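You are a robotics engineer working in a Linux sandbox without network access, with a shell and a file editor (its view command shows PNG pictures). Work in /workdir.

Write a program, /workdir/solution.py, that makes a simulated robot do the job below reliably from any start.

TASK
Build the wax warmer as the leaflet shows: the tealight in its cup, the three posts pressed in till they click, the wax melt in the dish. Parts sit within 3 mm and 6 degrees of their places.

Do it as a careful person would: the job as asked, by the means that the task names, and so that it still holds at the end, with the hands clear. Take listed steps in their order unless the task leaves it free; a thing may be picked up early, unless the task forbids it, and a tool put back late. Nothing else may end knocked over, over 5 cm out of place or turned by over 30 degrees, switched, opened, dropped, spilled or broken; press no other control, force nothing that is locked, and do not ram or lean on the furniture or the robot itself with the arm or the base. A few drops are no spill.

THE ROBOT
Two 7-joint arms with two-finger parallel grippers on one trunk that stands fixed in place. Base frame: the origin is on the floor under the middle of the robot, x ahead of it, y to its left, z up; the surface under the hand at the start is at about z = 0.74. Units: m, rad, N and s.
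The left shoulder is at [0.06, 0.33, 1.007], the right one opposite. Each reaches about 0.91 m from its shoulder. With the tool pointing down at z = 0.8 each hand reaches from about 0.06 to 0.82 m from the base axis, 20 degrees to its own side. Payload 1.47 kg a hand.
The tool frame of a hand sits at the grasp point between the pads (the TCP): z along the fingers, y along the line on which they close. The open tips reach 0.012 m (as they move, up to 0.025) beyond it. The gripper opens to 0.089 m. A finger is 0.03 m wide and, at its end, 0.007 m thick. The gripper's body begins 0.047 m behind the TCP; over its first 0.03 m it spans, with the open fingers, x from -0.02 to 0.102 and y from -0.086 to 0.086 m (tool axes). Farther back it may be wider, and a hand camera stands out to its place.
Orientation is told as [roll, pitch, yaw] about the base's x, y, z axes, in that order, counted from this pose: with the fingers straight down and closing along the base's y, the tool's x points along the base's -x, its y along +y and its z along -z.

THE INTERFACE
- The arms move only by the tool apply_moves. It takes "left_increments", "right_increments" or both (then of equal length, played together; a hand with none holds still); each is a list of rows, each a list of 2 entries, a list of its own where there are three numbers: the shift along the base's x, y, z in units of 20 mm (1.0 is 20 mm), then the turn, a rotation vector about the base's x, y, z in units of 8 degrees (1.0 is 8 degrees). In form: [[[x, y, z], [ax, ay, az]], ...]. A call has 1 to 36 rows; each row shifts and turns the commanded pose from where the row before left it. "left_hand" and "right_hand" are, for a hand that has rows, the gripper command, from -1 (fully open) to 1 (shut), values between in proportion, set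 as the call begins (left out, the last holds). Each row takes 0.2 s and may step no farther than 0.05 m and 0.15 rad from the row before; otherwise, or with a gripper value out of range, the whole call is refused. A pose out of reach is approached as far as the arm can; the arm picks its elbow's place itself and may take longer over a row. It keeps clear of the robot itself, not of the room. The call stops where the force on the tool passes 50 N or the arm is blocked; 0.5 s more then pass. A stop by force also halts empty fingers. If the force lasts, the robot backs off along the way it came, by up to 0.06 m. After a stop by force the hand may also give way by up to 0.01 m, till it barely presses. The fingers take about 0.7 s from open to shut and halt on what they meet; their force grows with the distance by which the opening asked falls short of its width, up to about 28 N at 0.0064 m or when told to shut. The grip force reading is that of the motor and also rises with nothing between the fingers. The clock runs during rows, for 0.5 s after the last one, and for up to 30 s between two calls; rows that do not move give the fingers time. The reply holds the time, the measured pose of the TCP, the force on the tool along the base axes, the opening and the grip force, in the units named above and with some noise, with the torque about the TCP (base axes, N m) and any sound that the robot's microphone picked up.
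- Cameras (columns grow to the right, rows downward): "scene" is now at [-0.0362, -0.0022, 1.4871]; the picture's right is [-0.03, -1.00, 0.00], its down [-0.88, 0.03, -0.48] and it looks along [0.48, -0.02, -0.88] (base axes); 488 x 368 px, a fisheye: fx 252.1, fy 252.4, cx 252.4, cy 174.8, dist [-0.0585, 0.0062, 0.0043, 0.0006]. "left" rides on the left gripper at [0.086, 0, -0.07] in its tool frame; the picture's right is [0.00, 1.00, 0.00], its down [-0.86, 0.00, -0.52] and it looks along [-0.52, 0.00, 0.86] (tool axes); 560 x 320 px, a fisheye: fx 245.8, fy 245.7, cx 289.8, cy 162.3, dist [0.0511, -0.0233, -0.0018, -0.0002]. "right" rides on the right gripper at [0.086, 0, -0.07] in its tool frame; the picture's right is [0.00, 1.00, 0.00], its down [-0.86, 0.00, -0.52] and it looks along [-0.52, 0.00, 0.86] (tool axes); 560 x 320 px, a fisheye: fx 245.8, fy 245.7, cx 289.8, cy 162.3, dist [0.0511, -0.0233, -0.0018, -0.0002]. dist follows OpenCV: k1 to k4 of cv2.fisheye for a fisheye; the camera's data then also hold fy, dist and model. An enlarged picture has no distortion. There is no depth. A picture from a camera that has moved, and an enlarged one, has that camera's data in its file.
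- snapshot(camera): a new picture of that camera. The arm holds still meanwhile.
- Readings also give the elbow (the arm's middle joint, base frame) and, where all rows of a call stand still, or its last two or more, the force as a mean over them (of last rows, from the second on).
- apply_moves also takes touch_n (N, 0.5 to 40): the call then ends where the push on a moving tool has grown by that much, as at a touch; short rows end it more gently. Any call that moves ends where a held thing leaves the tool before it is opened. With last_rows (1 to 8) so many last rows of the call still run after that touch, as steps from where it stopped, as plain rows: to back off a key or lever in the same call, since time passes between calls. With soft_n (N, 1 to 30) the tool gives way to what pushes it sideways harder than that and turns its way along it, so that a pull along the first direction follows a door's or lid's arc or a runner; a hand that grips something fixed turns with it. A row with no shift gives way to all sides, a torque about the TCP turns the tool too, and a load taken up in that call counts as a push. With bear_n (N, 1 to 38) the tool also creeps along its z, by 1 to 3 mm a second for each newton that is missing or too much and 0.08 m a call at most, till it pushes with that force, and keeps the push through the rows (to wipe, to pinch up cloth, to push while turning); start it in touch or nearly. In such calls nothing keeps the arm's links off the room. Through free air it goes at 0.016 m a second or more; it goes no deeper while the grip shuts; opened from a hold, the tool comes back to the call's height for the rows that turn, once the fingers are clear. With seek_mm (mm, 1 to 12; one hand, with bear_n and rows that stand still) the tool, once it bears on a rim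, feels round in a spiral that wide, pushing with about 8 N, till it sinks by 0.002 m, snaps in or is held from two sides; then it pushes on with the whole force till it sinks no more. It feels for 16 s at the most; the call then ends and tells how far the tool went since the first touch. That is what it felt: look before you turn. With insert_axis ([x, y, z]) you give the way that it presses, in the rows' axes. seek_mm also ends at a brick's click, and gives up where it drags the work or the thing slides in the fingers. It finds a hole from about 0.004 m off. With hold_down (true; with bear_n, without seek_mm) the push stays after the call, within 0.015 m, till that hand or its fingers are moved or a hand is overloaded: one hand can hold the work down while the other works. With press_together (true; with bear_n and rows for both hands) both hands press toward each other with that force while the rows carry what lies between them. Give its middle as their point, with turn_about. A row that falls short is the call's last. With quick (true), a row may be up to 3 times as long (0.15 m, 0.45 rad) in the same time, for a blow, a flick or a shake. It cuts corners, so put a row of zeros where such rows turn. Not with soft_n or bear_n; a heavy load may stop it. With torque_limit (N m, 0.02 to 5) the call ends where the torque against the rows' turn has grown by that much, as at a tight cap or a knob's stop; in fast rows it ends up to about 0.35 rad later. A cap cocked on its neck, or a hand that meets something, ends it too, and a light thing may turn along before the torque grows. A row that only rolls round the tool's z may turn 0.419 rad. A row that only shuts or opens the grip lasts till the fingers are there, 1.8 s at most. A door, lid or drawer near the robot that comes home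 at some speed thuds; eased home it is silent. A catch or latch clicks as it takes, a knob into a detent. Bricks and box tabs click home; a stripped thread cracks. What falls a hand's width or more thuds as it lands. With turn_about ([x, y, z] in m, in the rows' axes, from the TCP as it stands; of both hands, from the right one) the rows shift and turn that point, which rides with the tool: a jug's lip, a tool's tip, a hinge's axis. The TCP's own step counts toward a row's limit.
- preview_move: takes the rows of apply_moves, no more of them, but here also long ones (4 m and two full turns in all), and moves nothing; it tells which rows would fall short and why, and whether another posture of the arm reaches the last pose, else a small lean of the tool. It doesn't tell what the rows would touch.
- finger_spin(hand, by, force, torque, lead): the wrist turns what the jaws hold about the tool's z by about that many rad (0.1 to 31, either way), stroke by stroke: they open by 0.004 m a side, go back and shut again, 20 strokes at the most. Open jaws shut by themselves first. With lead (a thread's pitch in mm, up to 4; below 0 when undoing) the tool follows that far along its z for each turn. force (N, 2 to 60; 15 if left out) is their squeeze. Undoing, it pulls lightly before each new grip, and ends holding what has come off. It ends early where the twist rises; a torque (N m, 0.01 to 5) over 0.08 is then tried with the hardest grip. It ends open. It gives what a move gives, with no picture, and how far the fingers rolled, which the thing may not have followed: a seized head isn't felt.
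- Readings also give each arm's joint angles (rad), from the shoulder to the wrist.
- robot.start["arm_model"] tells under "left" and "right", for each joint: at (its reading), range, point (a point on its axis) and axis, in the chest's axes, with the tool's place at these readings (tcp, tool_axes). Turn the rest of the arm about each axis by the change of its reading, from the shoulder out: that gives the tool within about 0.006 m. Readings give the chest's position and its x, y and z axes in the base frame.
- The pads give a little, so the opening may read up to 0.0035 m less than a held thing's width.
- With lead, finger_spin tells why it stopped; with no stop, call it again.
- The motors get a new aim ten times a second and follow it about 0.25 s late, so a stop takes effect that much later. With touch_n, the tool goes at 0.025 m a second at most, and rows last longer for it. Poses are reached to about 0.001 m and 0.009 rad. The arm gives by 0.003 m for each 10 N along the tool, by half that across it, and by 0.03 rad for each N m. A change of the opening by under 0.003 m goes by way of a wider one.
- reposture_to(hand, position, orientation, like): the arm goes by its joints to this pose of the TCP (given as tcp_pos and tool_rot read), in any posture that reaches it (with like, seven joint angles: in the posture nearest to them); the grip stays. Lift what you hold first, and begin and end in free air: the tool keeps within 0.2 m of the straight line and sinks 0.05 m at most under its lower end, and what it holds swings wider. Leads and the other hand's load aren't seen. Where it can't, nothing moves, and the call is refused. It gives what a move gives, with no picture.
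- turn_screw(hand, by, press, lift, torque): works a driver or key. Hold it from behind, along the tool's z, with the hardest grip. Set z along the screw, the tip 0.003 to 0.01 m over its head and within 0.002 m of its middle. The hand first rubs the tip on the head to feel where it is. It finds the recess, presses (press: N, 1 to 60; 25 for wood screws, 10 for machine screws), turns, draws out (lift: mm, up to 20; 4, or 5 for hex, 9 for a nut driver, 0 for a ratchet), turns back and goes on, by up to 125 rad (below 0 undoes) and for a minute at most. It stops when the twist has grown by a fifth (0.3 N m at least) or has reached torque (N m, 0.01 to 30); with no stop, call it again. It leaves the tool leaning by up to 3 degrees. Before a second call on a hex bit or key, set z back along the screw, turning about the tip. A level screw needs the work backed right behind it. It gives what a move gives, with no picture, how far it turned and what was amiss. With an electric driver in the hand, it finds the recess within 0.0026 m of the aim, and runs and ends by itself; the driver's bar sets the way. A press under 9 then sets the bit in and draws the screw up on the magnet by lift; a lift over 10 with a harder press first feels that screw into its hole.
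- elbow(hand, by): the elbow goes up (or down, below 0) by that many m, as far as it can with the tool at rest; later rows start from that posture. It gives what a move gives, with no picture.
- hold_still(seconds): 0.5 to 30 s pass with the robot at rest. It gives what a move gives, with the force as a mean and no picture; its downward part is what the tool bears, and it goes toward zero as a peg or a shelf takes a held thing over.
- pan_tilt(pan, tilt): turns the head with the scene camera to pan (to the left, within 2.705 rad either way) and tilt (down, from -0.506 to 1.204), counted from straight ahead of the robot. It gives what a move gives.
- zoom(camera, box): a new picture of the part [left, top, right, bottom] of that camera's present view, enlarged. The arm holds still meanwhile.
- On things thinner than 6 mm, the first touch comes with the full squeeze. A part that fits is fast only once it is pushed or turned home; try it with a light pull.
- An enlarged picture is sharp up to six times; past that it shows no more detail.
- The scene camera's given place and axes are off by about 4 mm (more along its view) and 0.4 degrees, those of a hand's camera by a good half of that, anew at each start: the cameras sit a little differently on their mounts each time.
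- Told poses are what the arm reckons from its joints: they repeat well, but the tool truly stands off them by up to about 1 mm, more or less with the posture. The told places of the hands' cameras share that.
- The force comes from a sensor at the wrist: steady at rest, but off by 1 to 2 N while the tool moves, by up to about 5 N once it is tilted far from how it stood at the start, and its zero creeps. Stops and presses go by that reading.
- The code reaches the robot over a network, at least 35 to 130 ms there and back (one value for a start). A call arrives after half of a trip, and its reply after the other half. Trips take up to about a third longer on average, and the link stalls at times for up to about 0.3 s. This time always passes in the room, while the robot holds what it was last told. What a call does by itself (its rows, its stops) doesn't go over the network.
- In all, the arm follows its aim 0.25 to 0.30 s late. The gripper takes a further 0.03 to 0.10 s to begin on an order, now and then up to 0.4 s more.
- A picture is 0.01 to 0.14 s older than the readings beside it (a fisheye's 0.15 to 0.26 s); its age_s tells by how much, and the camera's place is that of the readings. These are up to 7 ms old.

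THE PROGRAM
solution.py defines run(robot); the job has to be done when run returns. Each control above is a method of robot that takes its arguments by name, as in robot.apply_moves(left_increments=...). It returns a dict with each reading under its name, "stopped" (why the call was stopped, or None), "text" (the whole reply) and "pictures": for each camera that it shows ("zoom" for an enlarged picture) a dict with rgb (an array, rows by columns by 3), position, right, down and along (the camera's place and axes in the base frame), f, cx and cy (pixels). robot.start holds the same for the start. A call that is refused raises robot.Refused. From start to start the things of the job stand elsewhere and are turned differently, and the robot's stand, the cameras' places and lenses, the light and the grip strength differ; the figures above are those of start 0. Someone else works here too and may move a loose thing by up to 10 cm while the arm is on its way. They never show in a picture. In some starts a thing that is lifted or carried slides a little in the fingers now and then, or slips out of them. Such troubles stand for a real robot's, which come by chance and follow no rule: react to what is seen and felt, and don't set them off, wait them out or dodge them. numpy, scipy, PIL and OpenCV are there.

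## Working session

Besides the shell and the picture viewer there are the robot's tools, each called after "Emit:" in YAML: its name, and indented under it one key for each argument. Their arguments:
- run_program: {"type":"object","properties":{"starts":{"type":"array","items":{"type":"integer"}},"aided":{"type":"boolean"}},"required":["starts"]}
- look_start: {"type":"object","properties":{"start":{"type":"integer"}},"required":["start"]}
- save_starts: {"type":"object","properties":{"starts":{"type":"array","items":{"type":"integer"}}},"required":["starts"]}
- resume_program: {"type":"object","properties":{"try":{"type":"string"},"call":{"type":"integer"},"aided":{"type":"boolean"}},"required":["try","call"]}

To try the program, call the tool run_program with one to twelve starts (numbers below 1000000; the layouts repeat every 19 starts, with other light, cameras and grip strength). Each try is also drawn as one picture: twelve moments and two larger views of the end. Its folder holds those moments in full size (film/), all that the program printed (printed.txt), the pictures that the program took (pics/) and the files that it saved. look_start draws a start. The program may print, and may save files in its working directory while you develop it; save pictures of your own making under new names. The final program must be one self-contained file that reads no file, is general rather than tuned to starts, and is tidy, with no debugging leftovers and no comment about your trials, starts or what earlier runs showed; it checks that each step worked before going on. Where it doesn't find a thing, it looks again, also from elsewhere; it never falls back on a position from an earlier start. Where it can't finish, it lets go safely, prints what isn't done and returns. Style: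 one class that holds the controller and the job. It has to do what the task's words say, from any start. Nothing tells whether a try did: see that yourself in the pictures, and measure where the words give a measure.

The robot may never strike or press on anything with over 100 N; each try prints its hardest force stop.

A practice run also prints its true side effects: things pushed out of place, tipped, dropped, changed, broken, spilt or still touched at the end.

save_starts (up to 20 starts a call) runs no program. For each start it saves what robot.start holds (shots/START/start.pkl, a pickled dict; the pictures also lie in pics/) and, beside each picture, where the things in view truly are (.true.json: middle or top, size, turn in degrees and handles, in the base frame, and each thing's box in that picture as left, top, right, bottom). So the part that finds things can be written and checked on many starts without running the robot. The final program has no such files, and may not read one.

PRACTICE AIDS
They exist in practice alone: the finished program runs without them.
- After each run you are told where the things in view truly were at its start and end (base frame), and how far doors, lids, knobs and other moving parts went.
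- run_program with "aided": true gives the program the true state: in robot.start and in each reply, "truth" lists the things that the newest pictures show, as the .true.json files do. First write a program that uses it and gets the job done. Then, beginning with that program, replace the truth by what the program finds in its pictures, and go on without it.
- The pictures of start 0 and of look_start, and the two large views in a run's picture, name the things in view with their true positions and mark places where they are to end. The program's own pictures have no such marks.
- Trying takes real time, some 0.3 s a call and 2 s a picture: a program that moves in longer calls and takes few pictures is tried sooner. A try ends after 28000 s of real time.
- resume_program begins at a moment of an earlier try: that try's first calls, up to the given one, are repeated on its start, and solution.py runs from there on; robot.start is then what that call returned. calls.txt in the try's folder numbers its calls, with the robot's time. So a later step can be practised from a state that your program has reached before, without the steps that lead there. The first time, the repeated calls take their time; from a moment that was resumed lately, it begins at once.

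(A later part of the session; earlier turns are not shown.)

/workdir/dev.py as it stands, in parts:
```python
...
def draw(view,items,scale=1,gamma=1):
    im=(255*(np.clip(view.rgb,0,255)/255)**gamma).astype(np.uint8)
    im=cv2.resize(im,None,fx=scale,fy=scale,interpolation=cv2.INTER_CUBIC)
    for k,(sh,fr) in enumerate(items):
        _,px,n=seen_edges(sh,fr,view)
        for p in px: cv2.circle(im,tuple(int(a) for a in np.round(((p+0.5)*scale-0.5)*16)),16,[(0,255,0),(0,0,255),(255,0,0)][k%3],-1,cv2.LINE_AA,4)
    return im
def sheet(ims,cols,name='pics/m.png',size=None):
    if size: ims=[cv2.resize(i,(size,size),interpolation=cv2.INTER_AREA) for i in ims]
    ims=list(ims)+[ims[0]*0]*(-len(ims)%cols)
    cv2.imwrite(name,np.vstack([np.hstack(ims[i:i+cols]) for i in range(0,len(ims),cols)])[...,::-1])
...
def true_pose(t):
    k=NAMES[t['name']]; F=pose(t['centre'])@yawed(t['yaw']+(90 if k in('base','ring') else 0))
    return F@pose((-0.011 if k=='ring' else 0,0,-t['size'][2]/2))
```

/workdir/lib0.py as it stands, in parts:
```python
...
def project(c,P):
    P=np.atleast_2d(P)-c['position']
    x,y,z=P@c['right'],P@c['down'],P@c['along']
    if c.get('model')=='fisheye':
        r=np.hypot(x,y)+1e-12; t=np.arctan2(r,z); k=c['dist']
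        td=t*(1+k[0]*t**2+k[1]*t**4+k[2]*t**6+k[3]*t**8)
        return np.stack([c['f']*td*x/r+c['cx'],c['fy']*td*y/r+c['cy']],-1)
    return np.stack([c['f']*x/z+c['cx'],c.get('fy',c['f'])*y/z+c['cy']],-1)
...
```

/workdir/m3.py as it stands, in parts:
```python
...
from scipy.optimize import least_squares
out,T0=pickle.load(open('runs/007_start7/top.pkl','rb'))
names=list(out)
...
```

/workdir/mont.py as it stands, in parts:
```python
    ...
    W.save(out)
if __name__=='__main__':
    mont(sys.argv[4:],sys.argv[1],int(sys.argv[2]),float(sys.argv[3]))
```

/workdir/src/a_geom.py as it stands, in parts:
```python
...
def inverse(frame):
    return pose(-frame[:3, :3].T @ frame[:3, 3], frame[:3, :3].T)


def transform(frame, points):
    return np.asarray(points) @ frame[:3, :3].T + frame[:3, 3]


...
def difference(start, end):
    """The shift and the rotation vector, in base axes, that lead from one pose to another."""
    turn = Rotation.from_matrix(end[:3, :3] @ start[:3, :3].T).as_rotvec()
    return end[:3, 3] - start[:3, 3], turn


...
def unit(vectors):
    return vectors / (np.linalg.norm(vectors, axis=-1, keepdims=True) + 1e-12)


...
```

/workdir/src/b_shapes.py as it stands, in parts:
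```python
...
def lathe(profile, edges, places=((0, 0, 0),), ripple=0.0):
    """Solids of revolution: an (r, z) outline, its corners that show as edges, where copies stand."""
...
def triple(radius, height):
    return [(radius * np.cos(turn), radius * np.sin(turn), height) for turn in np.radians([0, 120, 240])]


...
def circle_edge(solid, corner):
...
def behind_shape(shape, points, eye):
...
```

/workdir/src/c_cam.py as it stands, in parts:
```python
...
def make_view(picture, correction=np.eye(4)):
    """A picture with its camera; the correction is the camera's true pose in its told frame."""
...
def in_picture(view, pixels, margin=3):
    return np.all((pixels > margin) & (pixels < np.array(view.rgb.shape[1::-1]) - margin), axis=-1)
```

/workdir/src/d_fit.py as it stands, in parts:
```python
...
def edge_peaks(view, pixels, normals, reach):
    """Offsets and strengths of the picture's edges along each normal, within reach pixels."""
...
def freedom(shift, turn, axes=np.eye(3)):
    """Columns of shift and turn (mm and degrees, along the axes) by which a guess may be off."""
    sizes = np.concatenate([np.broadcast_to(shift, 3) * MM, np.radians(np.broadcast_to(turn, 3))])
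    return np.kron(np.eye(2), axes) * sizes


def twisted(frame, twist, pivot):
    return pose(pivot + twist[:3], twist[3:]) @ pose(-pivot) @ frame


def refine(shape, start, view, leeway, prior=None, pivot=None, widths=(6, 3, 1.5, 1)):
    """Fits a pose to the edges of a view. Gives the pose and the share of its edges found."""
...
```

Emit:
run_program:
  starts: [5,8,14,17]
  aided: true

```text
start 5: the program ran to its end; ended at 76 s after 48 calls; force stops 0; side effects: none; picture: runs/009_start5/film.png
truly, at the start (base frame, m): warmer base middle [0.456, 0.028, 0.76], turned -24.0 degrees; amber candle cup middle [0.458, -0.278, 0.753], turned -63.0 degrees; white tealight middle [0.556, -0.214, 0.761], turned -161.0 degrees; three-armed ring middle [0.489, 0.255, 0.754], turned -17.0 degrees; melt dish middle [0.642, -0.21, 0.761], turned -100.0 degrees; flower wax melt middle [0.627, 0.037, 0.749], turned 15.0 degrees; brass post middle [0.637, 0.315, 0.794], turned 90.0 degrees; brass post middle [0.637, 0.255, 0.794], turned 90.0 degrees; brass post middle [0.637, 0.195, 0.794], turned 90.0 degrees; dish board middle [0.57, -0.197, 0.744], turned -88.0 degrees; teal t-shirt middle [0.573, 0.584, 0.79], its own corners (two of the hem, then the upper outer ends) [[0.672, 0.541, 0.746], [0.64, 0.56, 0.745], [0.67, 0.624, 0.775], [0.67, 0.609, 0.748]], the middle of its top edge [0.514, 0.606, 0.822], 12% lying open; washing basket middle [0.57, 0.59, 0.782], turned -90.0 degrees; wax warmer leaflet middle [0.803, -0.038, 0.873], turned -94.0 degrees
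truly, at the end (base frame, m): warmer base middle [0.456, 0.028, 0.76], turned -24.0 degrees; amber candle cup middle [0.458, -0.278, 0.753], turned -63.0 degrees; white tealight middle [0.556, -0.214, 0.761], turned -161.0 degrees; three-armed ring middle [0.489, 0.255, 0.754], turned -17.0 degrees; melt dish middle [0.642, -0.21, 0.761], turned -100.0 degrees; flower wax melt middle [0.627, 0.037, 0.749], turned 15.0 degrees; brass post middle [0.637, 0.315, 0.794], turned 90.0 degrees; brass post middle [0.637, 0.255, 0.794], turned 90.0 degrees; brass post middle [0.637, 0.195, 0.794], turned 90.0 degrees; teal t-shirt middle [0.573, 0.584, 0.79], its own corners (two of the hem, then the upper outer ends) [[0.672, 0.541, 0.746], [0.64, 0.56, 0.745], [0.67, 0.624, 0.775], [0.67, 0.609, 0.748]], the middle of its top edge [0.514, 0.606, 0.822], 12% lying open; folded teal t-shirt middle [0.629, -0.529, 0.769], turned -89.0 degrees; washing basket middle [0.57, 0.59, 0.782], turned -90.0 degrees; folded teal t-shirt middle [0.646, -0.524, 0.749], turned -91.0 degrees; post board middle [0.575, 0.255, 0.754], turned -90.0 degrees; dish board middle [0.57, -0.197, 0.744], turned -88.0 degrees
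home left 3.8 None [0.4998 0.42   1.0801] [0.002, -0.534, -0.22, 2.447, 0.028, 0.621, -0.239] 3.3697926998138428
home right 7.1 None [ 0.5    -0.4197  1.0802] [-0.017, -0.531, -0.201, 2.445, 0.044, 0.621, -0.251] 3.401970863342285
left -40 0 [ 0.0005  0.0001 -0.0006] [0.375, 0.291, 0.298, 1.967, -0.108, 0.895, 0.03]
left 60 0 [-0.0003 -0.0003 -0.0008] [0.511, 0.199, 0.093, 2.08, -0.023, 0.864, 1.658]
left -40 45 [-0.0003  0.0009  0.0004] [-1.208, -0.569, 1.559, 2.801, -0.894, -0.845, 0.916]
left -140 0 [-0.0005 -0.0015 -0.0004] [-1.824, -1.018, 1.92, 1.407, -2.194, -1.367, 0.773]
left -200 0 [-0.0006  0.0002 -0.0003] [-1.885, -0.831, 2.121, 1.51, -2.405, -1.222, -0.229]
left -90 0 [-0.0331 -0.0306  0.0095] [-2.754, -1.251, 2.011, 0.466, -2.094, -1.676, 1.67]
left 0 0 [-0.0486 -0.0457  0.0101] [-2.737, -1.239, 1.997, 0.511, -2.093, -1.658, 1.716]
left 80 0 [-0.0296 -0.0522  0.0094] [-2.756, -1.241, 1.993, 0.506, -2.091, -1.651, 2.18]
home left 44.4 None [0.5003 0.4197 1.08  ] [-0.016, -0.531, -0.202, 2.445, 0.042, 0.621, -0.251] 2.8056480884552
right 40 0 [ 0.0001 -0.0005 -0.0007] [0.405, 0.415, 0.372, 1.805, -0.178, 0.955, 0.154]
right -60 0 [0.0002 0.0002 0.0001] [0.585, 0.3, 0.112, 1.939, -0.042, 0.906, 1.765]
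right 40 45 [0.0005 0.0002 0.0007] [0.539, 0.04, 0.169, 2.382, -2.901, 0.068, 2.904]
right 140 0 [ 0.0002 -0.     -0.0009] [0.81, 0.881, -0.07, 1.009, -3.081, -1.26, 1.449]
right 200 0 [-0.0003  0.0001 -0.0005] [0.963, 0.791, -0.405, 1.218, -2.833, -1.19, 0.201]
home right 76.5 None [ 0.5002 -0.4204  1.0803] [-0.023, -0.531, -0.199, 2.445, 0.047, 0.621, -0.251] 2.814363956451416

start 8: the program ran to its end; ended at 76 s after 48 calls; force stops 0; side effects: none; picture: runs/009_start8/film.png
truly, at the start (base frame, m): warmer base middle [0.461, 0.006, 0.76], turned -10.0 degrees; amber candle cup middle [0.643, -0.287, 0.756], turned -172.0 degrees; white tealight middle [0.557, -0.354, 0.761], turned -125.0 degrees; three-armed ring middle [0.499, 0.219, 0.75], turned 62.0 degrees; melt dish middle [0.727, -0.337, 0.761], turned -46.0 degrees; flower wax melt middle [0.67, -0.09, 0.749], turned -131.0 degrees; brass post middle [0.687, 0.265, 0.794], turned 90.0 degrees; brass post middle [0.687, 0.205, 0.794], turned 90.0 degrees; brass post middle [0.687, 0.145, 0.794], turned 90.0 degrees; teal t-shirt middle [0.623, 0.534, 0.79], its own corners (two of the hem, then the upper outer ends) [[0.722, 0.491, 0.746], [0.69, 0.51, 0.745], [0.72, 0.574, 0.775], [0.72, 0.559, 0.748]], the middle of its top edge [0.564, 0.556, 0.822], 12% lying open; washing basket middle [0.62, 0.54, 0.782], turned -90.0 degrees; dish board middle [0.626, -0.279, 0.744], turned -88.0 degrees
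truly, at the end (base frame, m): warmer base middle [0.461, 0.006, 0.76], turned -10.0 degrees; amber candle cup middle [0.643, -0.287, 0.756], turned -172.0 degrees; white tealight middle [0.557, -0.354, 0.761], turned -125.0 degrees; three-armed ring middle [0.499, 0.219, 0.75], turned 62.0 degrees; melt dish middle [0.727, -0.337, 0.761], turned -46.0 degrees; flower wax melt middle [0.67, -0.09, 0.749], turned -131.0 degrees; brass post middle [0.687, 0.265, 0.794], turned 90.0 degrees; brass post middle [0.687, 0.205, 0.794], turned 90.0 degrees; brass post middle [0.687, 0.145, 0.794], turned 90.0 degrees; teal t-shirt middle [0.623, 0.534, 0.79], its own corners (two of the hem, then the upper outer ends) [[0.722, 0.491, 0.746], [0.69, 0.51, 0.745], [0.72, 0.574, 0.775], [0.72, 0.559, 0.748]], the middle of its top edge [0.564, 0.556, 0.822], 12% lying open; washing basket middle [0.62, 0.54, 0.782], turned -90.0 degrees; dish board middle [0.626, -0.279, 0.744], turned -88.0 degrees; folded teal t-shirt middle [0.679, -0.579, 0.769], turned -89.0 degrees; folded teal t-shirt middle [0.696, -0.574, 0.749], turned -91.0 degrees; post board middle [0.625, 0.205, 0.754], turned -90.0 degrees
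home left 3.8 None [0.4998 0.4199 1.0804] [-0.024, -0.532, -0.197, 2.449, 0.047, 0.618, -0.255] 3.281992197036743
home right 7.1 None [ 0.5001 -0.4199  1.0796] [-0.021, -0.529, -0.201, 2.445, 0.049, 0.623, -0.255] 3.3299667835235596
left -40 0 [ 0.0001 -0.0004 -0.0005] [0.368, 0.356, 0.344, 1.883, -0.141, 0.93, 0.075]
left 60 0 [ 0.0006  0.0001 -0.0002] [0.529, 0.25, 0.105, 2.009, -0.031, 0.885, 1.695]
left -40 45 [0.0006 0.0009 0.0006] [-1.204, -0.55, 1.616, 2.752, -0.853, -0.78, 0.934]
left -140 0 [ 0.0001 -0.0009 -0.0004] [-1.888, -1.031, 2.004, 1.265, -2.229, -1.382, 0.871]
left -200 0 [ 0.0002  0.0001 -0.0001] [-1.93, -0.866, 2.187, 1.391, -2.428, -1.248, -0.15]
left -90 0 [-0.1195 -0.0811  0.0284] [-2.583, -1.203, 2.154, 0.44, -2.238, -1.674, 2.171]
left 0 0 [-0.1341 -0.0955  0.0278] [-2.574, -1.196, 2.135, 0.473, -2.225, -1.662, 2.185]
left 80 0 [-0.1135 -0.1058  0.0275] [-2.566, -1.183, 2.101, 0.525, -2.199, -1.641, 2.283]
home left 44.4 None [0.4995 0.4197 1.0794] [-0.04, -0.531, -0.183, 2.447, 0.063, 0.621, -0.267] 2.3656234741210938
right 40 0 [-0.0001  0.0001  0.0002] [0.384, 0.375, 0.351, 1.854, -0.162, 0.939, 0.108]
right -60 0 [0.0007 0.0001 0.0008] [0.552, 0.271, 0.105, 1.979, -0.037, 0.892, 1.724]
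right 40 45 [-0.001   0.0015 -0.0002] [0.482, 0.01, 0.206, 2.419, -3.046, 0.075, 3.047]
right 140 0 [-0.0306 -0.0557 -0.0109] [0.482, 0.01, 0.208, 2.419, -3.046, 0.075, 3.047]
right 200 0 [0.001  0.0001 0.0002] [0.817, 0.723, -0.185, 1.286, -3.009, -1.141, 0.269]
home right 76.3 None [ 0.4999 -0.4197  1.0801] [-0.017, -0.534, -0.202, 2.45, 0.045, 0.616, -0.251] 2.6213364601135254

start 14: the program ran to its end; ended at 81 s after 48 calls; force stops 0; side effects: none; picture: runs/009_start14/film.png
truly, at the start (base frame, m): warmer base middle [0.471, -0.079, 0.76], turned -177.0 degrees; amber candle cup middle [0.629, -0.28, 0.756], turned -28.0 degrees; white tealight middle [0.527, -0.26, 0.761], turned 17.0 degrees; three-armed ring middle [0.392, 0.156, 0.748], turned 18.0 degrees; melt dish middle [0.39, -0.362, 0.752], turned 93.0 degrees; flower wax melt middle [0.583, -0.143, 0.749], turned -47.0 degrees; brass post middle [0.576, 0.214, 0.794], turned 101.0 degrees; brass post middle [0.587, 0.155, 0.794], turned 101.0 degrees; brass post middle [0.598, 0.096, 0.794], turned 101.0 degrees; teal t-shirt middle [0.573, 0.484, 0.79], its own corners (two of the hem, then the upper outer ends) [[0.672, 0.441, 0.746], [0.64, 0.46, 0.745], [0.67, 0.524, 0.775], [0.67, 0.509, 0.748]], the middle of its top edge [0.515, 0.506, 0.822], 12% lying open; washing basket middle [0.57, 0.49, 0.782], turned -90.0 degrees; dish board middle [0.579, -0.289, 0.744], turned -88.0 degrees
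truly, at the end (base frame, m): warmer base middle [0.471, -0.079, 0.76], turned -177.0 degrees; amber candle cup middle [0.629, -0.28, 0.756], turned -28.0 degrees; white tealight middle [0.527, -0.26, 0.761], turned 17.0 degrees; three-armed ring middle [0.392, 0.156, 0.748], turned 18.0 degrees; melt dish middle [0.39, -0.362, 0.752], turned 93.0 degrees; flower wax melt middle [0.583, -0.143, 0.749], turned -47.0 degrees; brass post middle [0.576, 0.214, 0.794], turned 101.0 degrees; brass post middle [0.587, 0.155, 0.794], turned 101.0 degrees; brass post middle [0.598, 0.096, 0.794], turned 101.0 degrees; teal t-shirt middle [0.573, 0.484, 0.79], its own corners (two of the hem, then the upper outer ends) [[0.672, 0.441, 0.746], [0.64, 0.46, 0.745], [0.67, 0.524, 0.775], [0.67, 0.509, 0.748]], the middle of its top edge [0.515, 0.506, 0.822], 12% lying open; washing basket middle [0.57, 0.49, 0.782], turned -90.0 degrees; dish board middle [0.579, -0.289, 0.744], turned -88.0 degrees; folded teal t-shirt middle [0.629, -0.629, 0.769], turned -89.0 degrees; folded teal t-shirt middle [0.646, -0.624, 0.749], turned -91.0 degrees; post board middle [0.526, 0.144, 0.754], turned -79.0 degrees
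home left 3.9 None [0.5003 0.4201 1.0796] [-0.023, -0.529, -0.199, 2.447, 0.052, 0.62, -0.26] 4.717776775360107
home right 7.2 None [ 0.5001 -0.4203  1.08  ] [-0.016, -0.531, -0.204, 2.445, 0.04, 0.621, -0.251] 2.903320550918579
left -40 0 [-0.0003  0.0001 -0.0001] [0.463, 0.576, 0.403, 1.567, -0.255, 1.051, 0.234]
left 60 0 [ 0.0002 -0.0004  0.    ] [0.653, 0.438, 0.101, 1.737, -0.051, 0.967, 1.822]
left -40 45 [ 0.0003 -0.0004 -0.0002] [0.628, 0.166, 0.103, 2.246, -2.613, 0.065, 2.627]
left -140 0 [-0.0005 -0.0002  0.0002] [-0.087, 0.909, 1.264, 1.656, -0.902, 1.274, -1.086]
left -200 0 [ 0.0007 -0.      0.0005] [-0.213, 0.998, 1.407, 1.737, -1.018, 1.344, -2.084]
left -90 0 [ 0.      0.0003 -0.0003] [-0.578, 0.73, 1.185, 1.728, -0.719, 1.196, -0.766]
left 0 0 [ 0.0001 -0.0006 -0.    ] [-0.424, 0.595, 0.913, 1.691, -0.511, 1.119, 0.637]
left 80 0 [-0.      0.0001 -0.0008] [-0.291, 0.428, 0.67, 1.796, -0.305, 1.028, 1.888]
home left 49.2 None [0.5    0.4203 1.0801] [-0.023, -0.531, -0.199, 2.447, 0.051, 0.62, -0.258] 1.3434498310089111
right 40 0 [-0.0002  0.0004  0.0009] [0.33, 0.23, 0.239, 2.042, -0.072, 0.869, -0.089]
right -60 0 [-0.0004 -0.0006 -0.0007] [0.435, 0.15, 0.063, 2.147, -0.012, 0.84, 1.55]
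right 40 45 [-0.0001  0.0006  0.0002] [-0.29, -0.017, 0.565, 2.922, -0.559, -0.579, 0.185]
right 140 0 [-0.0002  0.0007 -0.0014] [0.696, 0.623, -0.154, 1.454, -3.04, -1.075, 1.223]
right 200 0 [ 0.0002 -0.0003  0.0005] [0.859, 0.586, -0.456, 1.562, -2.857, -1.056, -0.023]
home right 81.2 None [ 0.5007 -0.4204  1.0795] [-0.019, -0.527, -0.202, 2.443, 0.047, 0.621, -0.257] 2.490809679031372

start 17: the program ran to its end; ended at 75 s after 48 calls; force stops 0; side effects: none; picture: runs/009_start17/film.png
truly, at the start (base frame, m): warmer base middle [0.497, 0.019, 0.76], turned 9.0 degrees; amber candle cup middle [0.556, -0.23, 0.756], turned 118.0 degrees; white tealight middle [0.385, -0.124, 0.752], turned 158.0 degrees; three-armed ring middle [0.666, -0.024, 0.745], turned -4.0 degrees; melt dish middle [0.66, -0.327, 0.761], turned 138.0 degrees; flower wax melt middle [0.6, -0.11, 0.749], turned -130.0 degrees; brass post middle [0.637, 0.265, 0.794], turned 90.0 degrees; brass post middle [0.637, 0.205, 0.794], turned 90.0 degrees; brass post middle [0.637, 0.145, 0.794], turned 90.0 degrees; dish board middle [0.584, -0.247, 0.744], turned -96.0 degrees; post board middle [0.575, 0.205, 0.754], turned -90.0 degrees; teal t-shirt middle [0.573, 0.534, 0.79], its own corners (two of the hem, then the upper outer ends) [[0.672, 0.491, 0.746], [0.64, 0.51, 0.745], [0.67, 0.574, 0.775], [0.67, 0.559, 0.748]], the middle of its top edge [0.514, 0.556, 0.822], 12% lying open
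truly, at the end (base frame, m): warmer base middle [0.497, 0.019, 0.76], turned 9.0 degrees; amber candle cup middle [0.556, -0.23, 0.756], turned 118.0 degrees; white tealight middle [0.385, -0.124, 0.752], turned 158.0 degrees; three-armed ring middle [0.666, -0.024, 0.745], turned -4.0 degrees; melt dish middle [0.66, -0.327, 0.761], turned 138.0 degrees; flower wax melt middle [0.6, -0.11, 0.749], turned -130.0 degrees; brass post middle [0.637, 0.265, 0.794], turned 90.0 degrees; brass post middle [0.637, 0.205, 0.794], turned 90.0 degrees; brass post middle [0.637, 0.145, 0.794], turned 90.0 degrees; teal t-shirt middle [0.573, 0.534, 0.79], its own corners (two of the hem, then the upper outer ends) [[0.672, 0.491, 0.746], [0.64, 0.51, 0.745], [0.67, 0.574, 0.775], [0.67, 0.559, 0.748]], the middle of its top edge [0.514, 0.556, 0.822], 12% lying open; washing basket middle [0.57, 0.54, 0.782], turned -90.0 degrees; folded teal t-shirt middle [0.629, -0.579, 0.769], turned -89.0 degrees; dish board middle [0.584, -0.247, 0.744], turned -96.0 degrees; folded teal t-shirt middle [0.646, -0.574, 0.749], turned -91.0 degrees; post board middle [0.575, 0.205, 0.754], turned -90.0 degrees
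home left 3.6 None [0.5001 0.4202 1.0795] [-0.04, -0.529, -0.182, 2.447, 0.063, 0.62, -0.262] 3.8612775802612305
home right 6.8 None [ 0.4999 -0.4201  1.0804] [-0.012, -0.534, -0.208, 2.449, 0.044, 0.616, -0.251] 2.828047752380371
left -40 0 [-0.0008 -0.0002  0.0007] [0.347, 0.412, 0.312, 1.794, -0.145, 0.956, 0.023]
left 60 0 [-0.0003 -0.001  -0.0007] [0.531, 0.314, 0.047, 1.918, -0.019, 0.909, 1.634]
left -40 45 [-0.0002 -0.0008  0.0008] [1.548, 0.248, -1.161, 2.719, -0.688, -0.6, 0.548]
left -140 0 [-0.0013  0.0007 -0.0007] [1.038, 0.991, -0.874, 1.089, -2.426, -1.347, 0.962]
left -200 0 [0.     0.0003 0.0003] [0.967, 0.85, -0.672, 1.222, -2.621, -1.236, -0.047]
left -90 0 [-0.0561 -0.054   0.0212] [0.501, 1.222, -1.019, 0.428, -2.201, -1.672, 1.998]
left 0 0 [-0.0705 -0.0657  0.0186] [0.499, 1.225, -1.047, 0.442, -2.178, -1.669, 2.049]
left 80 0 [-0.0501 -0.0721  0.0158] [0.482, 1.236, -1.08, 0.44, -2.149, -1.665, 2.367]
home left 44.8 None [0.4998 0.4196 1.0798] [-0.023, -0.534, -0.195, 2.45, 0.04, 0.616, -0.246] 2.776838541030884
right 40 0 [ 0.0008 -0.0001  0.0003] [0.41, 0.494, 0.319, 1.672, -0.185, 1.005, 0.094]
right -60 0 [-0.0007 -0.0006  0.0004] [0.595, 0.375, 0.037, 1.827, -0.014, 0.935, 1.688]
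right 40 45 [0.0011 0.0015 0.0001] [0.073, 0.143, 0.564, 2.285, -3.011, 0.051, 2.911]
right 140 0 [-0.001   0.0001  0.0003] [0.738, 1.047, -0.066, 0.71, -3.081, -1.388, 1.393]
right 200 0 [ 0.0006 -0.0001  0.0006] [0.873, 0.922, -0.436, 0.995, -2.784, -1.288, 0.143]
home right 74.7 None [ 0.4998 -0.4198  1.0801] [-0.024, -0.534, -0.197, 2.45, 0.049, 0.614, -0.26] 2.799581527709961
```

```bash
cd /workdir; cat > m4.py <<'E'
from dev import *
D=pickle.load(open('runs/009_start14/d.pkl','rb'))
sc=np.zeros((560,560,3),np.uint8); sc[:368,:488]=D['scene']['rgb']
g=lambda i:(255*(i/255.)**0.55).astype(np.uint8)
sheet([t['rgb'] for t in D['tiles']]+[sc,D['parts'][-1][1]['rgb'],g(D['fing','left'][0]['rgb'])]+[p[0]['rgb'] for p in D['post']],3,size=520)
E
python m4.py
```

```text
(no output)
```

View /workdir/pics/m.png

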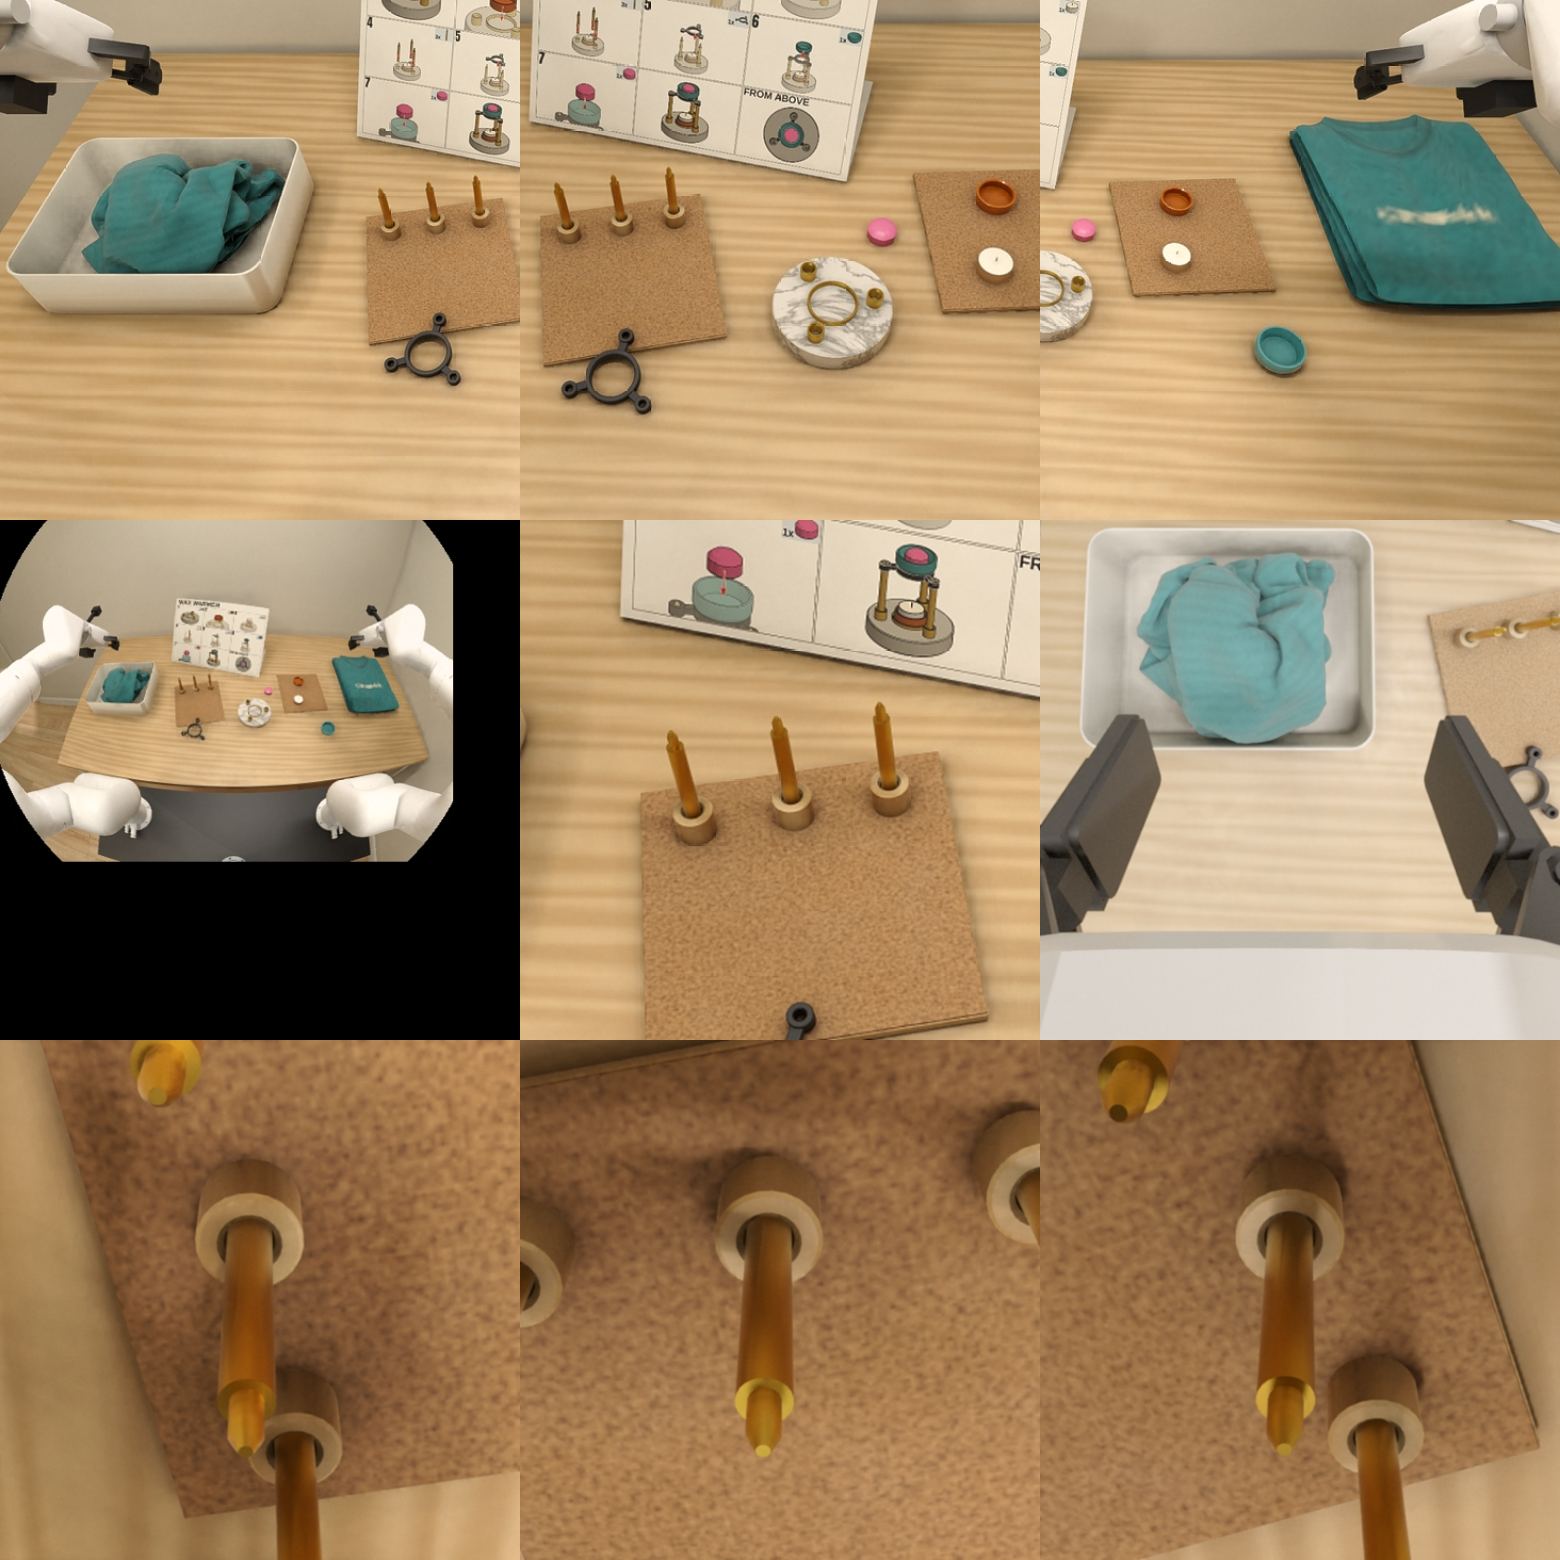

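```bash
cd /workdir; cat > bundle.py <<'E'
from dev import *
def bundle(spec,obs,lee,fix=(),widths=(4,3,2,1.5,1,1,1),first=(16,10,6,3,2)):
    # spec: list of [profile, edges, places, ripple]
    spec=[[np.array(s[0],float)]+list(s[1:]) for s in spec]
    keys=[(i,e) for i,s in enumerate(spec) for e in s[1]]
    F=[g for v,g in obs]
    for it,width in enumerate(widths):
        groups=[lathe(*s) for s in spec]; shape=sum(groups,[])
        if it==0: F=[refine(shape,f,v,lee,widths=first)[0] for (v,g),f in zip(obs,F)]
        n=2*len(keys)+6*len(obs); A=np.zeros((n,n)); b=np.zeros(n); Q={k:[] for k in keys}
        for vi,((v,g),f) in enumerate(zip(obs,F)):
            eye=transform(inverse(f),v.frame[:3,3]); o=2*len(keys)+6*vi
            for ki,(i,e) in enumerate(keys):
                for so in groups[i]:
                    p,t=circle_edge(so,e); ok=~behind_shape(shape,p,eye)
                    P=transform(f,p); px=project(v,P); ok&=in_picture(v,px)
                    if ok.sum()<2: continue
                    p,t,P,px=p[ok],t[ok],P[ok],px[ok]
                    nn=unit(project(v,P+1e-4*t@f[:3,:3].T)-px)[:,::-1]*(1,-1)
                    off,st=edge_peaks(v,px,nn,int(2.5*width)+2)
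                    m=st**2*np.exp(-.5*(off/width)**2); tot=m.sum(1)+1e-9; d=(m*off).sum(1)/tot; w=tot/(tot+.1)/4
                    Q[i,e]+=list((st*np.exp(-.5*(off/width)**2)).max(1))
                    sl=np.stack([np.sum((project(v,P+1e-5*a)-px)*nn,1)/1e-5 for a in np.eye(3)],1)
                    rad=unit((p-so.at)*(1,1,0))@f[:3,:3].T
                    J=np.hstack([(sl*rad).sum(1)[:,None],(sl@f[:3,2])[:,None],sl,np.cross(P-f[:3,3],sl)])
                    ix=np.r_[2*ki,2*ki+1,o:o+6]; A[np.ix_(ix,ix)]+=(J.T*w)@J; b[ix]+=(J.T*w)@d
            K=np.linalg.inv(lee@lee.T); A[o:o+6,o:o+6]+=K; b[o:o+6]-=K@np.concatenate(difference(g,f))
        for j in range(2*len(keys)): A[j,j]+=1/(0.3e-3)**2
        for k,c in fix: j=2*keys.index(k)+c; A[j,j]+=1e16
        x=np.linalg.solve(A,b)
        for ki,(i,e) in enumerate(keys): spec[i][0][e]+=x[2*ki:2*ki+2]*1000
        F=[twisted(f,x[2*len(keys)+6*vi:][:6],f[:3,3]) for vi,f in enumerate(F)]
    for i,e in keys: print('  ',i,e,np.round(spec[i][0][e],2),len(Q[i,e]),round(float(np.mean(Q[i,e])),2) if Q[i,e] else '')
    return shape,F
if __name__=='__main__':
    ims=[]
    obs=[]
    for s in (5,8,14,17):
        D=pickle.load(open(f'runs/009_start{s}/d.pkl','rb'))
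        for h in('left','right'):
            obs+=[(make_view(z),true_pose(D['T']['warmer base'][0])) for z,_ in D['base',h][:4]]
    print('base')
    sh,F=bundle([([(0,0),(63,0),(63,24.5),(61.5,26),(0,26)],[1,2],[(0,0,0)]),
      ([(24,0),(27.5,0),(27.5,3.5),(27,4),(25.5,4),(24,2.5)],[0,1,2,3,4,5],[(0,0,26)]),
      ([(5.4,0),(8.8,0),(8.8,13.5),(8.3,14),(6.9,14),(5.4,12.5)],[0,1,2,3,4,5],triple(44,26))],obs,freedom(3,[.4,.4,2]),fix=[((2,4),1)])
    ims.append(draw(obs[0][0],[(sh,F[0])]))
    D=pickle.load(open(f'runs/009_start14/d.pkl','rb'))
    g=true_pose(D['T']['brass post'][1]); print('post')
    obs=[(make_view(z),g) for z,_ in D['post']]
    sh,F=bundle([([(0,0),(4,0),(5,1),(5,78),(3,78),(3,86),(1.3,91),(0,91)],[3,4,5,6],[(0,0,0)]),([(6,0),(12,0),(12,19),(11,20),(7,20),(6,19)],[1,2,3,4],[(0,0,0)])],obs,freedom(3,.3),fix=[((0,6),1),((0,3),0)],first=(25,16,10,6,3))
    print([(f[:3,3]-g[:3,3])*1000 for f in F])
    ims+=[draw(obs[i][0],[(sh,F[i])]) for i in(1,2)]
    out,T0=pickle.load(open('runs/007_start7/top.pkl','rb')); F0=pickle.load(open('F.pkl','rb'))
    def go(n,spec,fix):
        print(n); obs=[(make_view(out[n][i]),F0[n,i]) for i in range(3)]
        sh,F=bundle(spec,obs,freedom([1,1,0.3],[.3,.3,2]),fix,widths=(6,4,3,2,1.5,1,1),first=(2,)); ims.append(draw(obs[2][0],[(sh,F[2])],1,0.7))
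    go('amber candle cup',[([(0,0),(21.8,0),(23,1.2),(23,14.4),(22.4,15),(21,15),(19.5,13.5),(19.5,3),(0,3)],[2,3,4,5,6,7],[(0,0,0)])],[((0,5),1),((0,3),0)])
    go('melt dish',[([(0,0),(19,0),(21,2),(21,7),(26.5,7),(29,11.3),(29,23.2),(28.3,24),(25.8,24),(21,11),(0,11)],[5,6,7,8,9],[(0,0,0)])],[((0,8),1),((0,6),0)]); ims.pop()
    go('flower wax melt',[([(0,0),(16,0),(17,1),(17,13),(10,16.5),(0,18)],[2,3],[(0,0,0)],0.7)],[((0,3),0),((0,2),1)])
    go('three-armed ring',[([(21.5,0),(27.5,0),(27.5,8.5),(27,9),(23,9),(21.5,7.5)],[0,1,2,4,5],[(0,0,0)]),([(4.5,0),(7.8,0),(7.8,8.5),(7.2,9),(4.3,9),(3.5,8.2),(3.5,1.5)],[1,2,4,5,6],triple(44,0)),([(0,0),(4,0),(4,7),(0,7)],[],triple(29,0)+triple(34,0))],[((0,4),1)])
    sheet(ims,3,size=500)
E
python bundle.py
```

```text
base
   0 1 [62.9   3.53] 871 0.63
   0 2 [62.97 24.53] 3932 0.71
   1 0 [24.25 -0.97] 0 
   1 1 [26.52 -1.07] 0 
   1 2 [26.74  4.34] 2624 0.78
   1 3 [26.72  4.37] 2624 0.76
   1 4 [26.45  4.92] 2624 0.66
   1 5 [23.35  1.86] 2464 0.36
   2 0 [ 5.67 -1.69] 0 
   2 1 [ 8.5  -0.93] 0 
   2 2 [ 8.68 13.43] 4512 0.68
   2 3 [ 8.56 13.68] 4416 0.59
   2 4 [ 6.96 14.  ] 4032 0.69
   2 5 [ 5.27 11.94] 3455 0.73
post
   0 3 [ 5.   78.03] 83 0.7
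   0 4 [ 2.99 78.12] 48 0.59
   0 5 [ 3.1  85.19] 62 0.35
   0 6 [ 1.16 91.  ] 51 0.69
   1 1 [11.94  0.33] 81 0.41
   1 2 [11.98 19.19] 140 0.71
   1 3 [11.98 19.19] 140 0.71
   1 4 [ 7.16 20.27] 95 0.86
[array([ 1.2001, -0.2154,  1.4252]), array([-1.0357,  2.2946,  1.7128]), array([-3.0829,  0.1614,  1.5254])]
amber candle cup
   0 2 [22.98  1.14] 70 0.71
   0 3 [23.   14.41] 228 0.7
   0 4 [22.99 14.42] 228 0.69
   0 5 [21.1 15. ] 219 0.65
   0 6 [19.7 13.5] 213 0.72
   0 7 [19.57  3.77] 144 0.31
melt dish
   0 5 [28.98 10.57] 77 0.72
   0 6 [29.   22.94] 258 0.41
   0 7 [28.4 23.9] 255 0.72
   0 8 [25.95 24.  ] 243 0.77
   0 9 [21.03 10.97] 188 0.77
flower wax melt
   0 2 [16.89  1.  ] 34 0.6
   0 3 [17.   12.82] 133 0.78
three-armed ring
   0 0 [22.42  0.42] 152 0.63
   0 1 [27.24  0.11] 57 0.76
   0 2 [27.46  9.34] 249 0.74
   0 4 [22.15  9.  ] 225 0.77
   0 5 [22.15  8.96] 225 0.78
   1 1 [7.64 0.45] 145 0.83
   1 2 [7.76 9.32] 396 0.74
   1 4 [3.55 9.26] 270 0.74
   1 5 [3.55 9.27] 270 0.75
   1 6 [3.72 0.61] 80 0.68
```

View /workdir/pics/m.png

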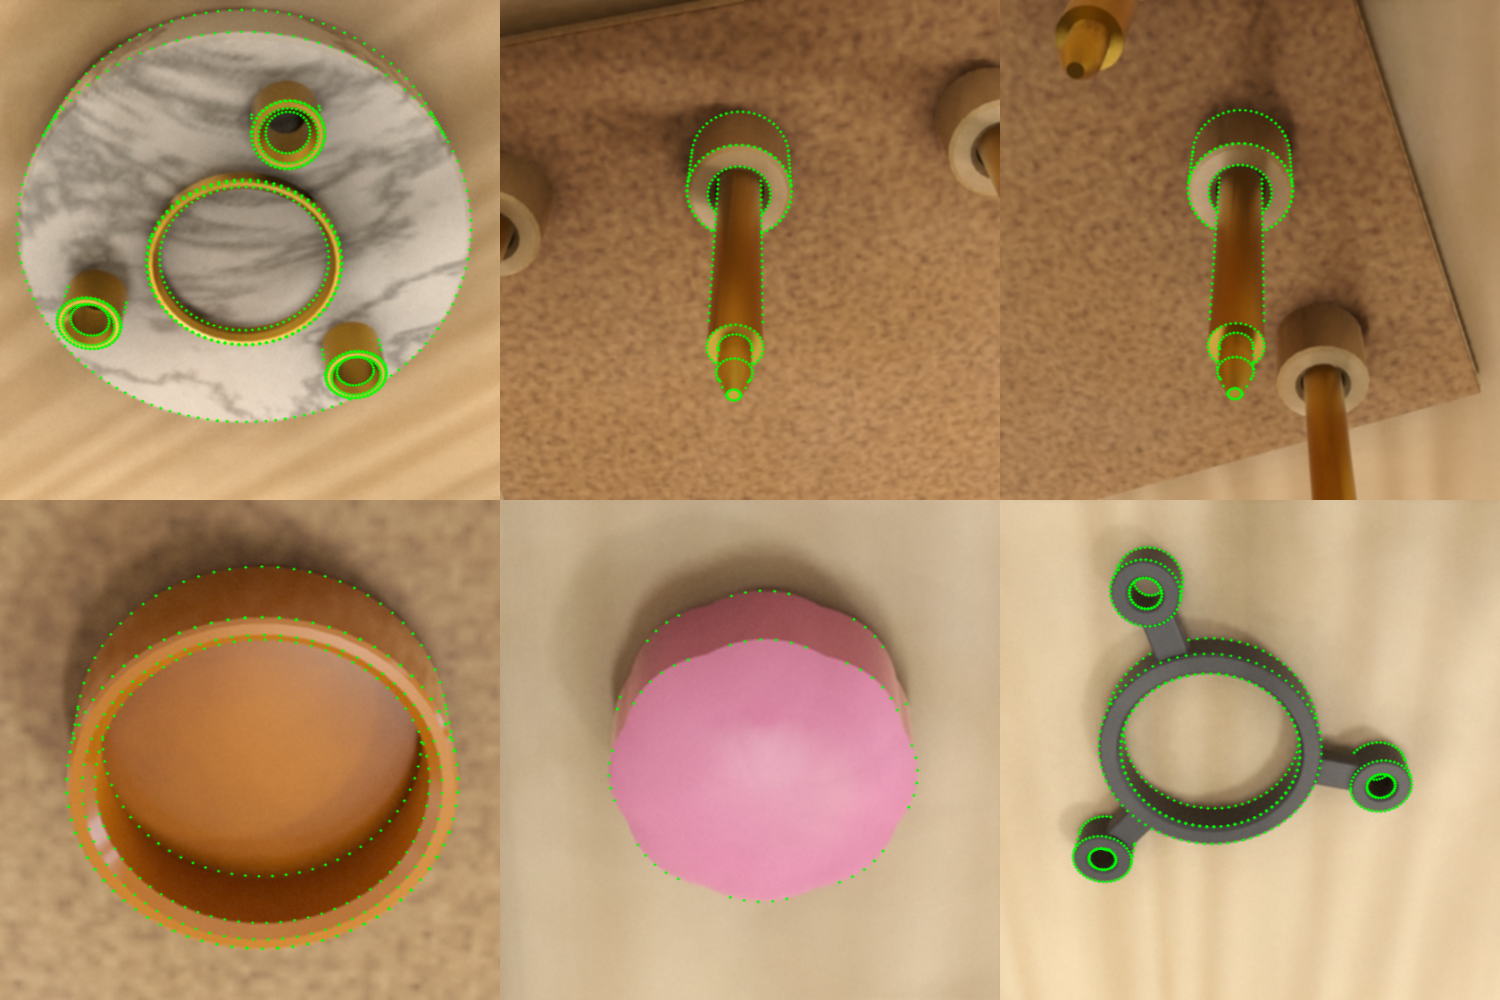

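```bash
cd /workdir; cat > m5.py <<'E'
from bundle import *
obs=[]
for s in (5,8,14,17):
    D=pickle.load(open(f'runs/009_start{s}/d.pkl','rb'))
    for h in('left','right'):
        obs+=[(make_view(z),true_pose(D['T']['warmer base'][0])) for z,_ in D['base',h][:4]]
sh,F=bundle([([(0,0),(63,1.5),(63,22.5),(61.5,20),(0,20)],[1,2],[(0,0,0)]),
      ([(23.7,0),(27,0),(27,4.4),(26.5,5),(25.5,5),(23.7,3)],[0,1,2,4,5],[(0,0,24)]),
      ([(5.4,0),(8.7,0),(8.7,13.5),(8.3,14),(6.9,14),(5.3,12)],[0,1,2,4,5],triple(44,24))],obs,freedom(3,[.4,.4,2]),fix=[((2,1),1)])
i=0
sheet([draw(obs[i][0],[(sh,F[i])],2)[0:1000,40:1100] for i in (0,)],1)
for (v,g),f in list(zip(obs,F))[::4]: print((f[:3,3]-g[:3,3])*1000)
E
python m5.py
```

```text
   0 1 [63.    2.08] 888 0.64
   0 2 [63.  22.8] 3933 0.72
   1 0 [24.08 -0.33] 1302 0.75
   1 1 [26.22 -0.92] 717 0.68
   1 2 [26.73  4.71] 2624 0.75
   1 4 [25.1   6.88] 2560 0.52
   1 5 [23.65  3.71] 2464 0.75
   2 0 [ 5.37 -0.12] 921 0.69
   2 1 [ 8.54 -0.  ] 2248 0.74
   2 2 [ 8.69 13.8 ] 4512 0.67
   2 4 [ 6.96 14.48] 4032 0.66
   2 5 [ 5.26 12.37] 3391 0.74
[-2.1588  2.7129 -2.5531]
[0.5581 2.3825 6.0519]
[ 0.9581 -0.555  -1.1216]
[-1.083   0.179   0.6347]
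[0.885  1.7376 2.4691]
[ 1.3813 -3.0387  0.5961]
[-0.641  -1.2627 -0.3836]
[2.0711 0.3909 3.4297]
```

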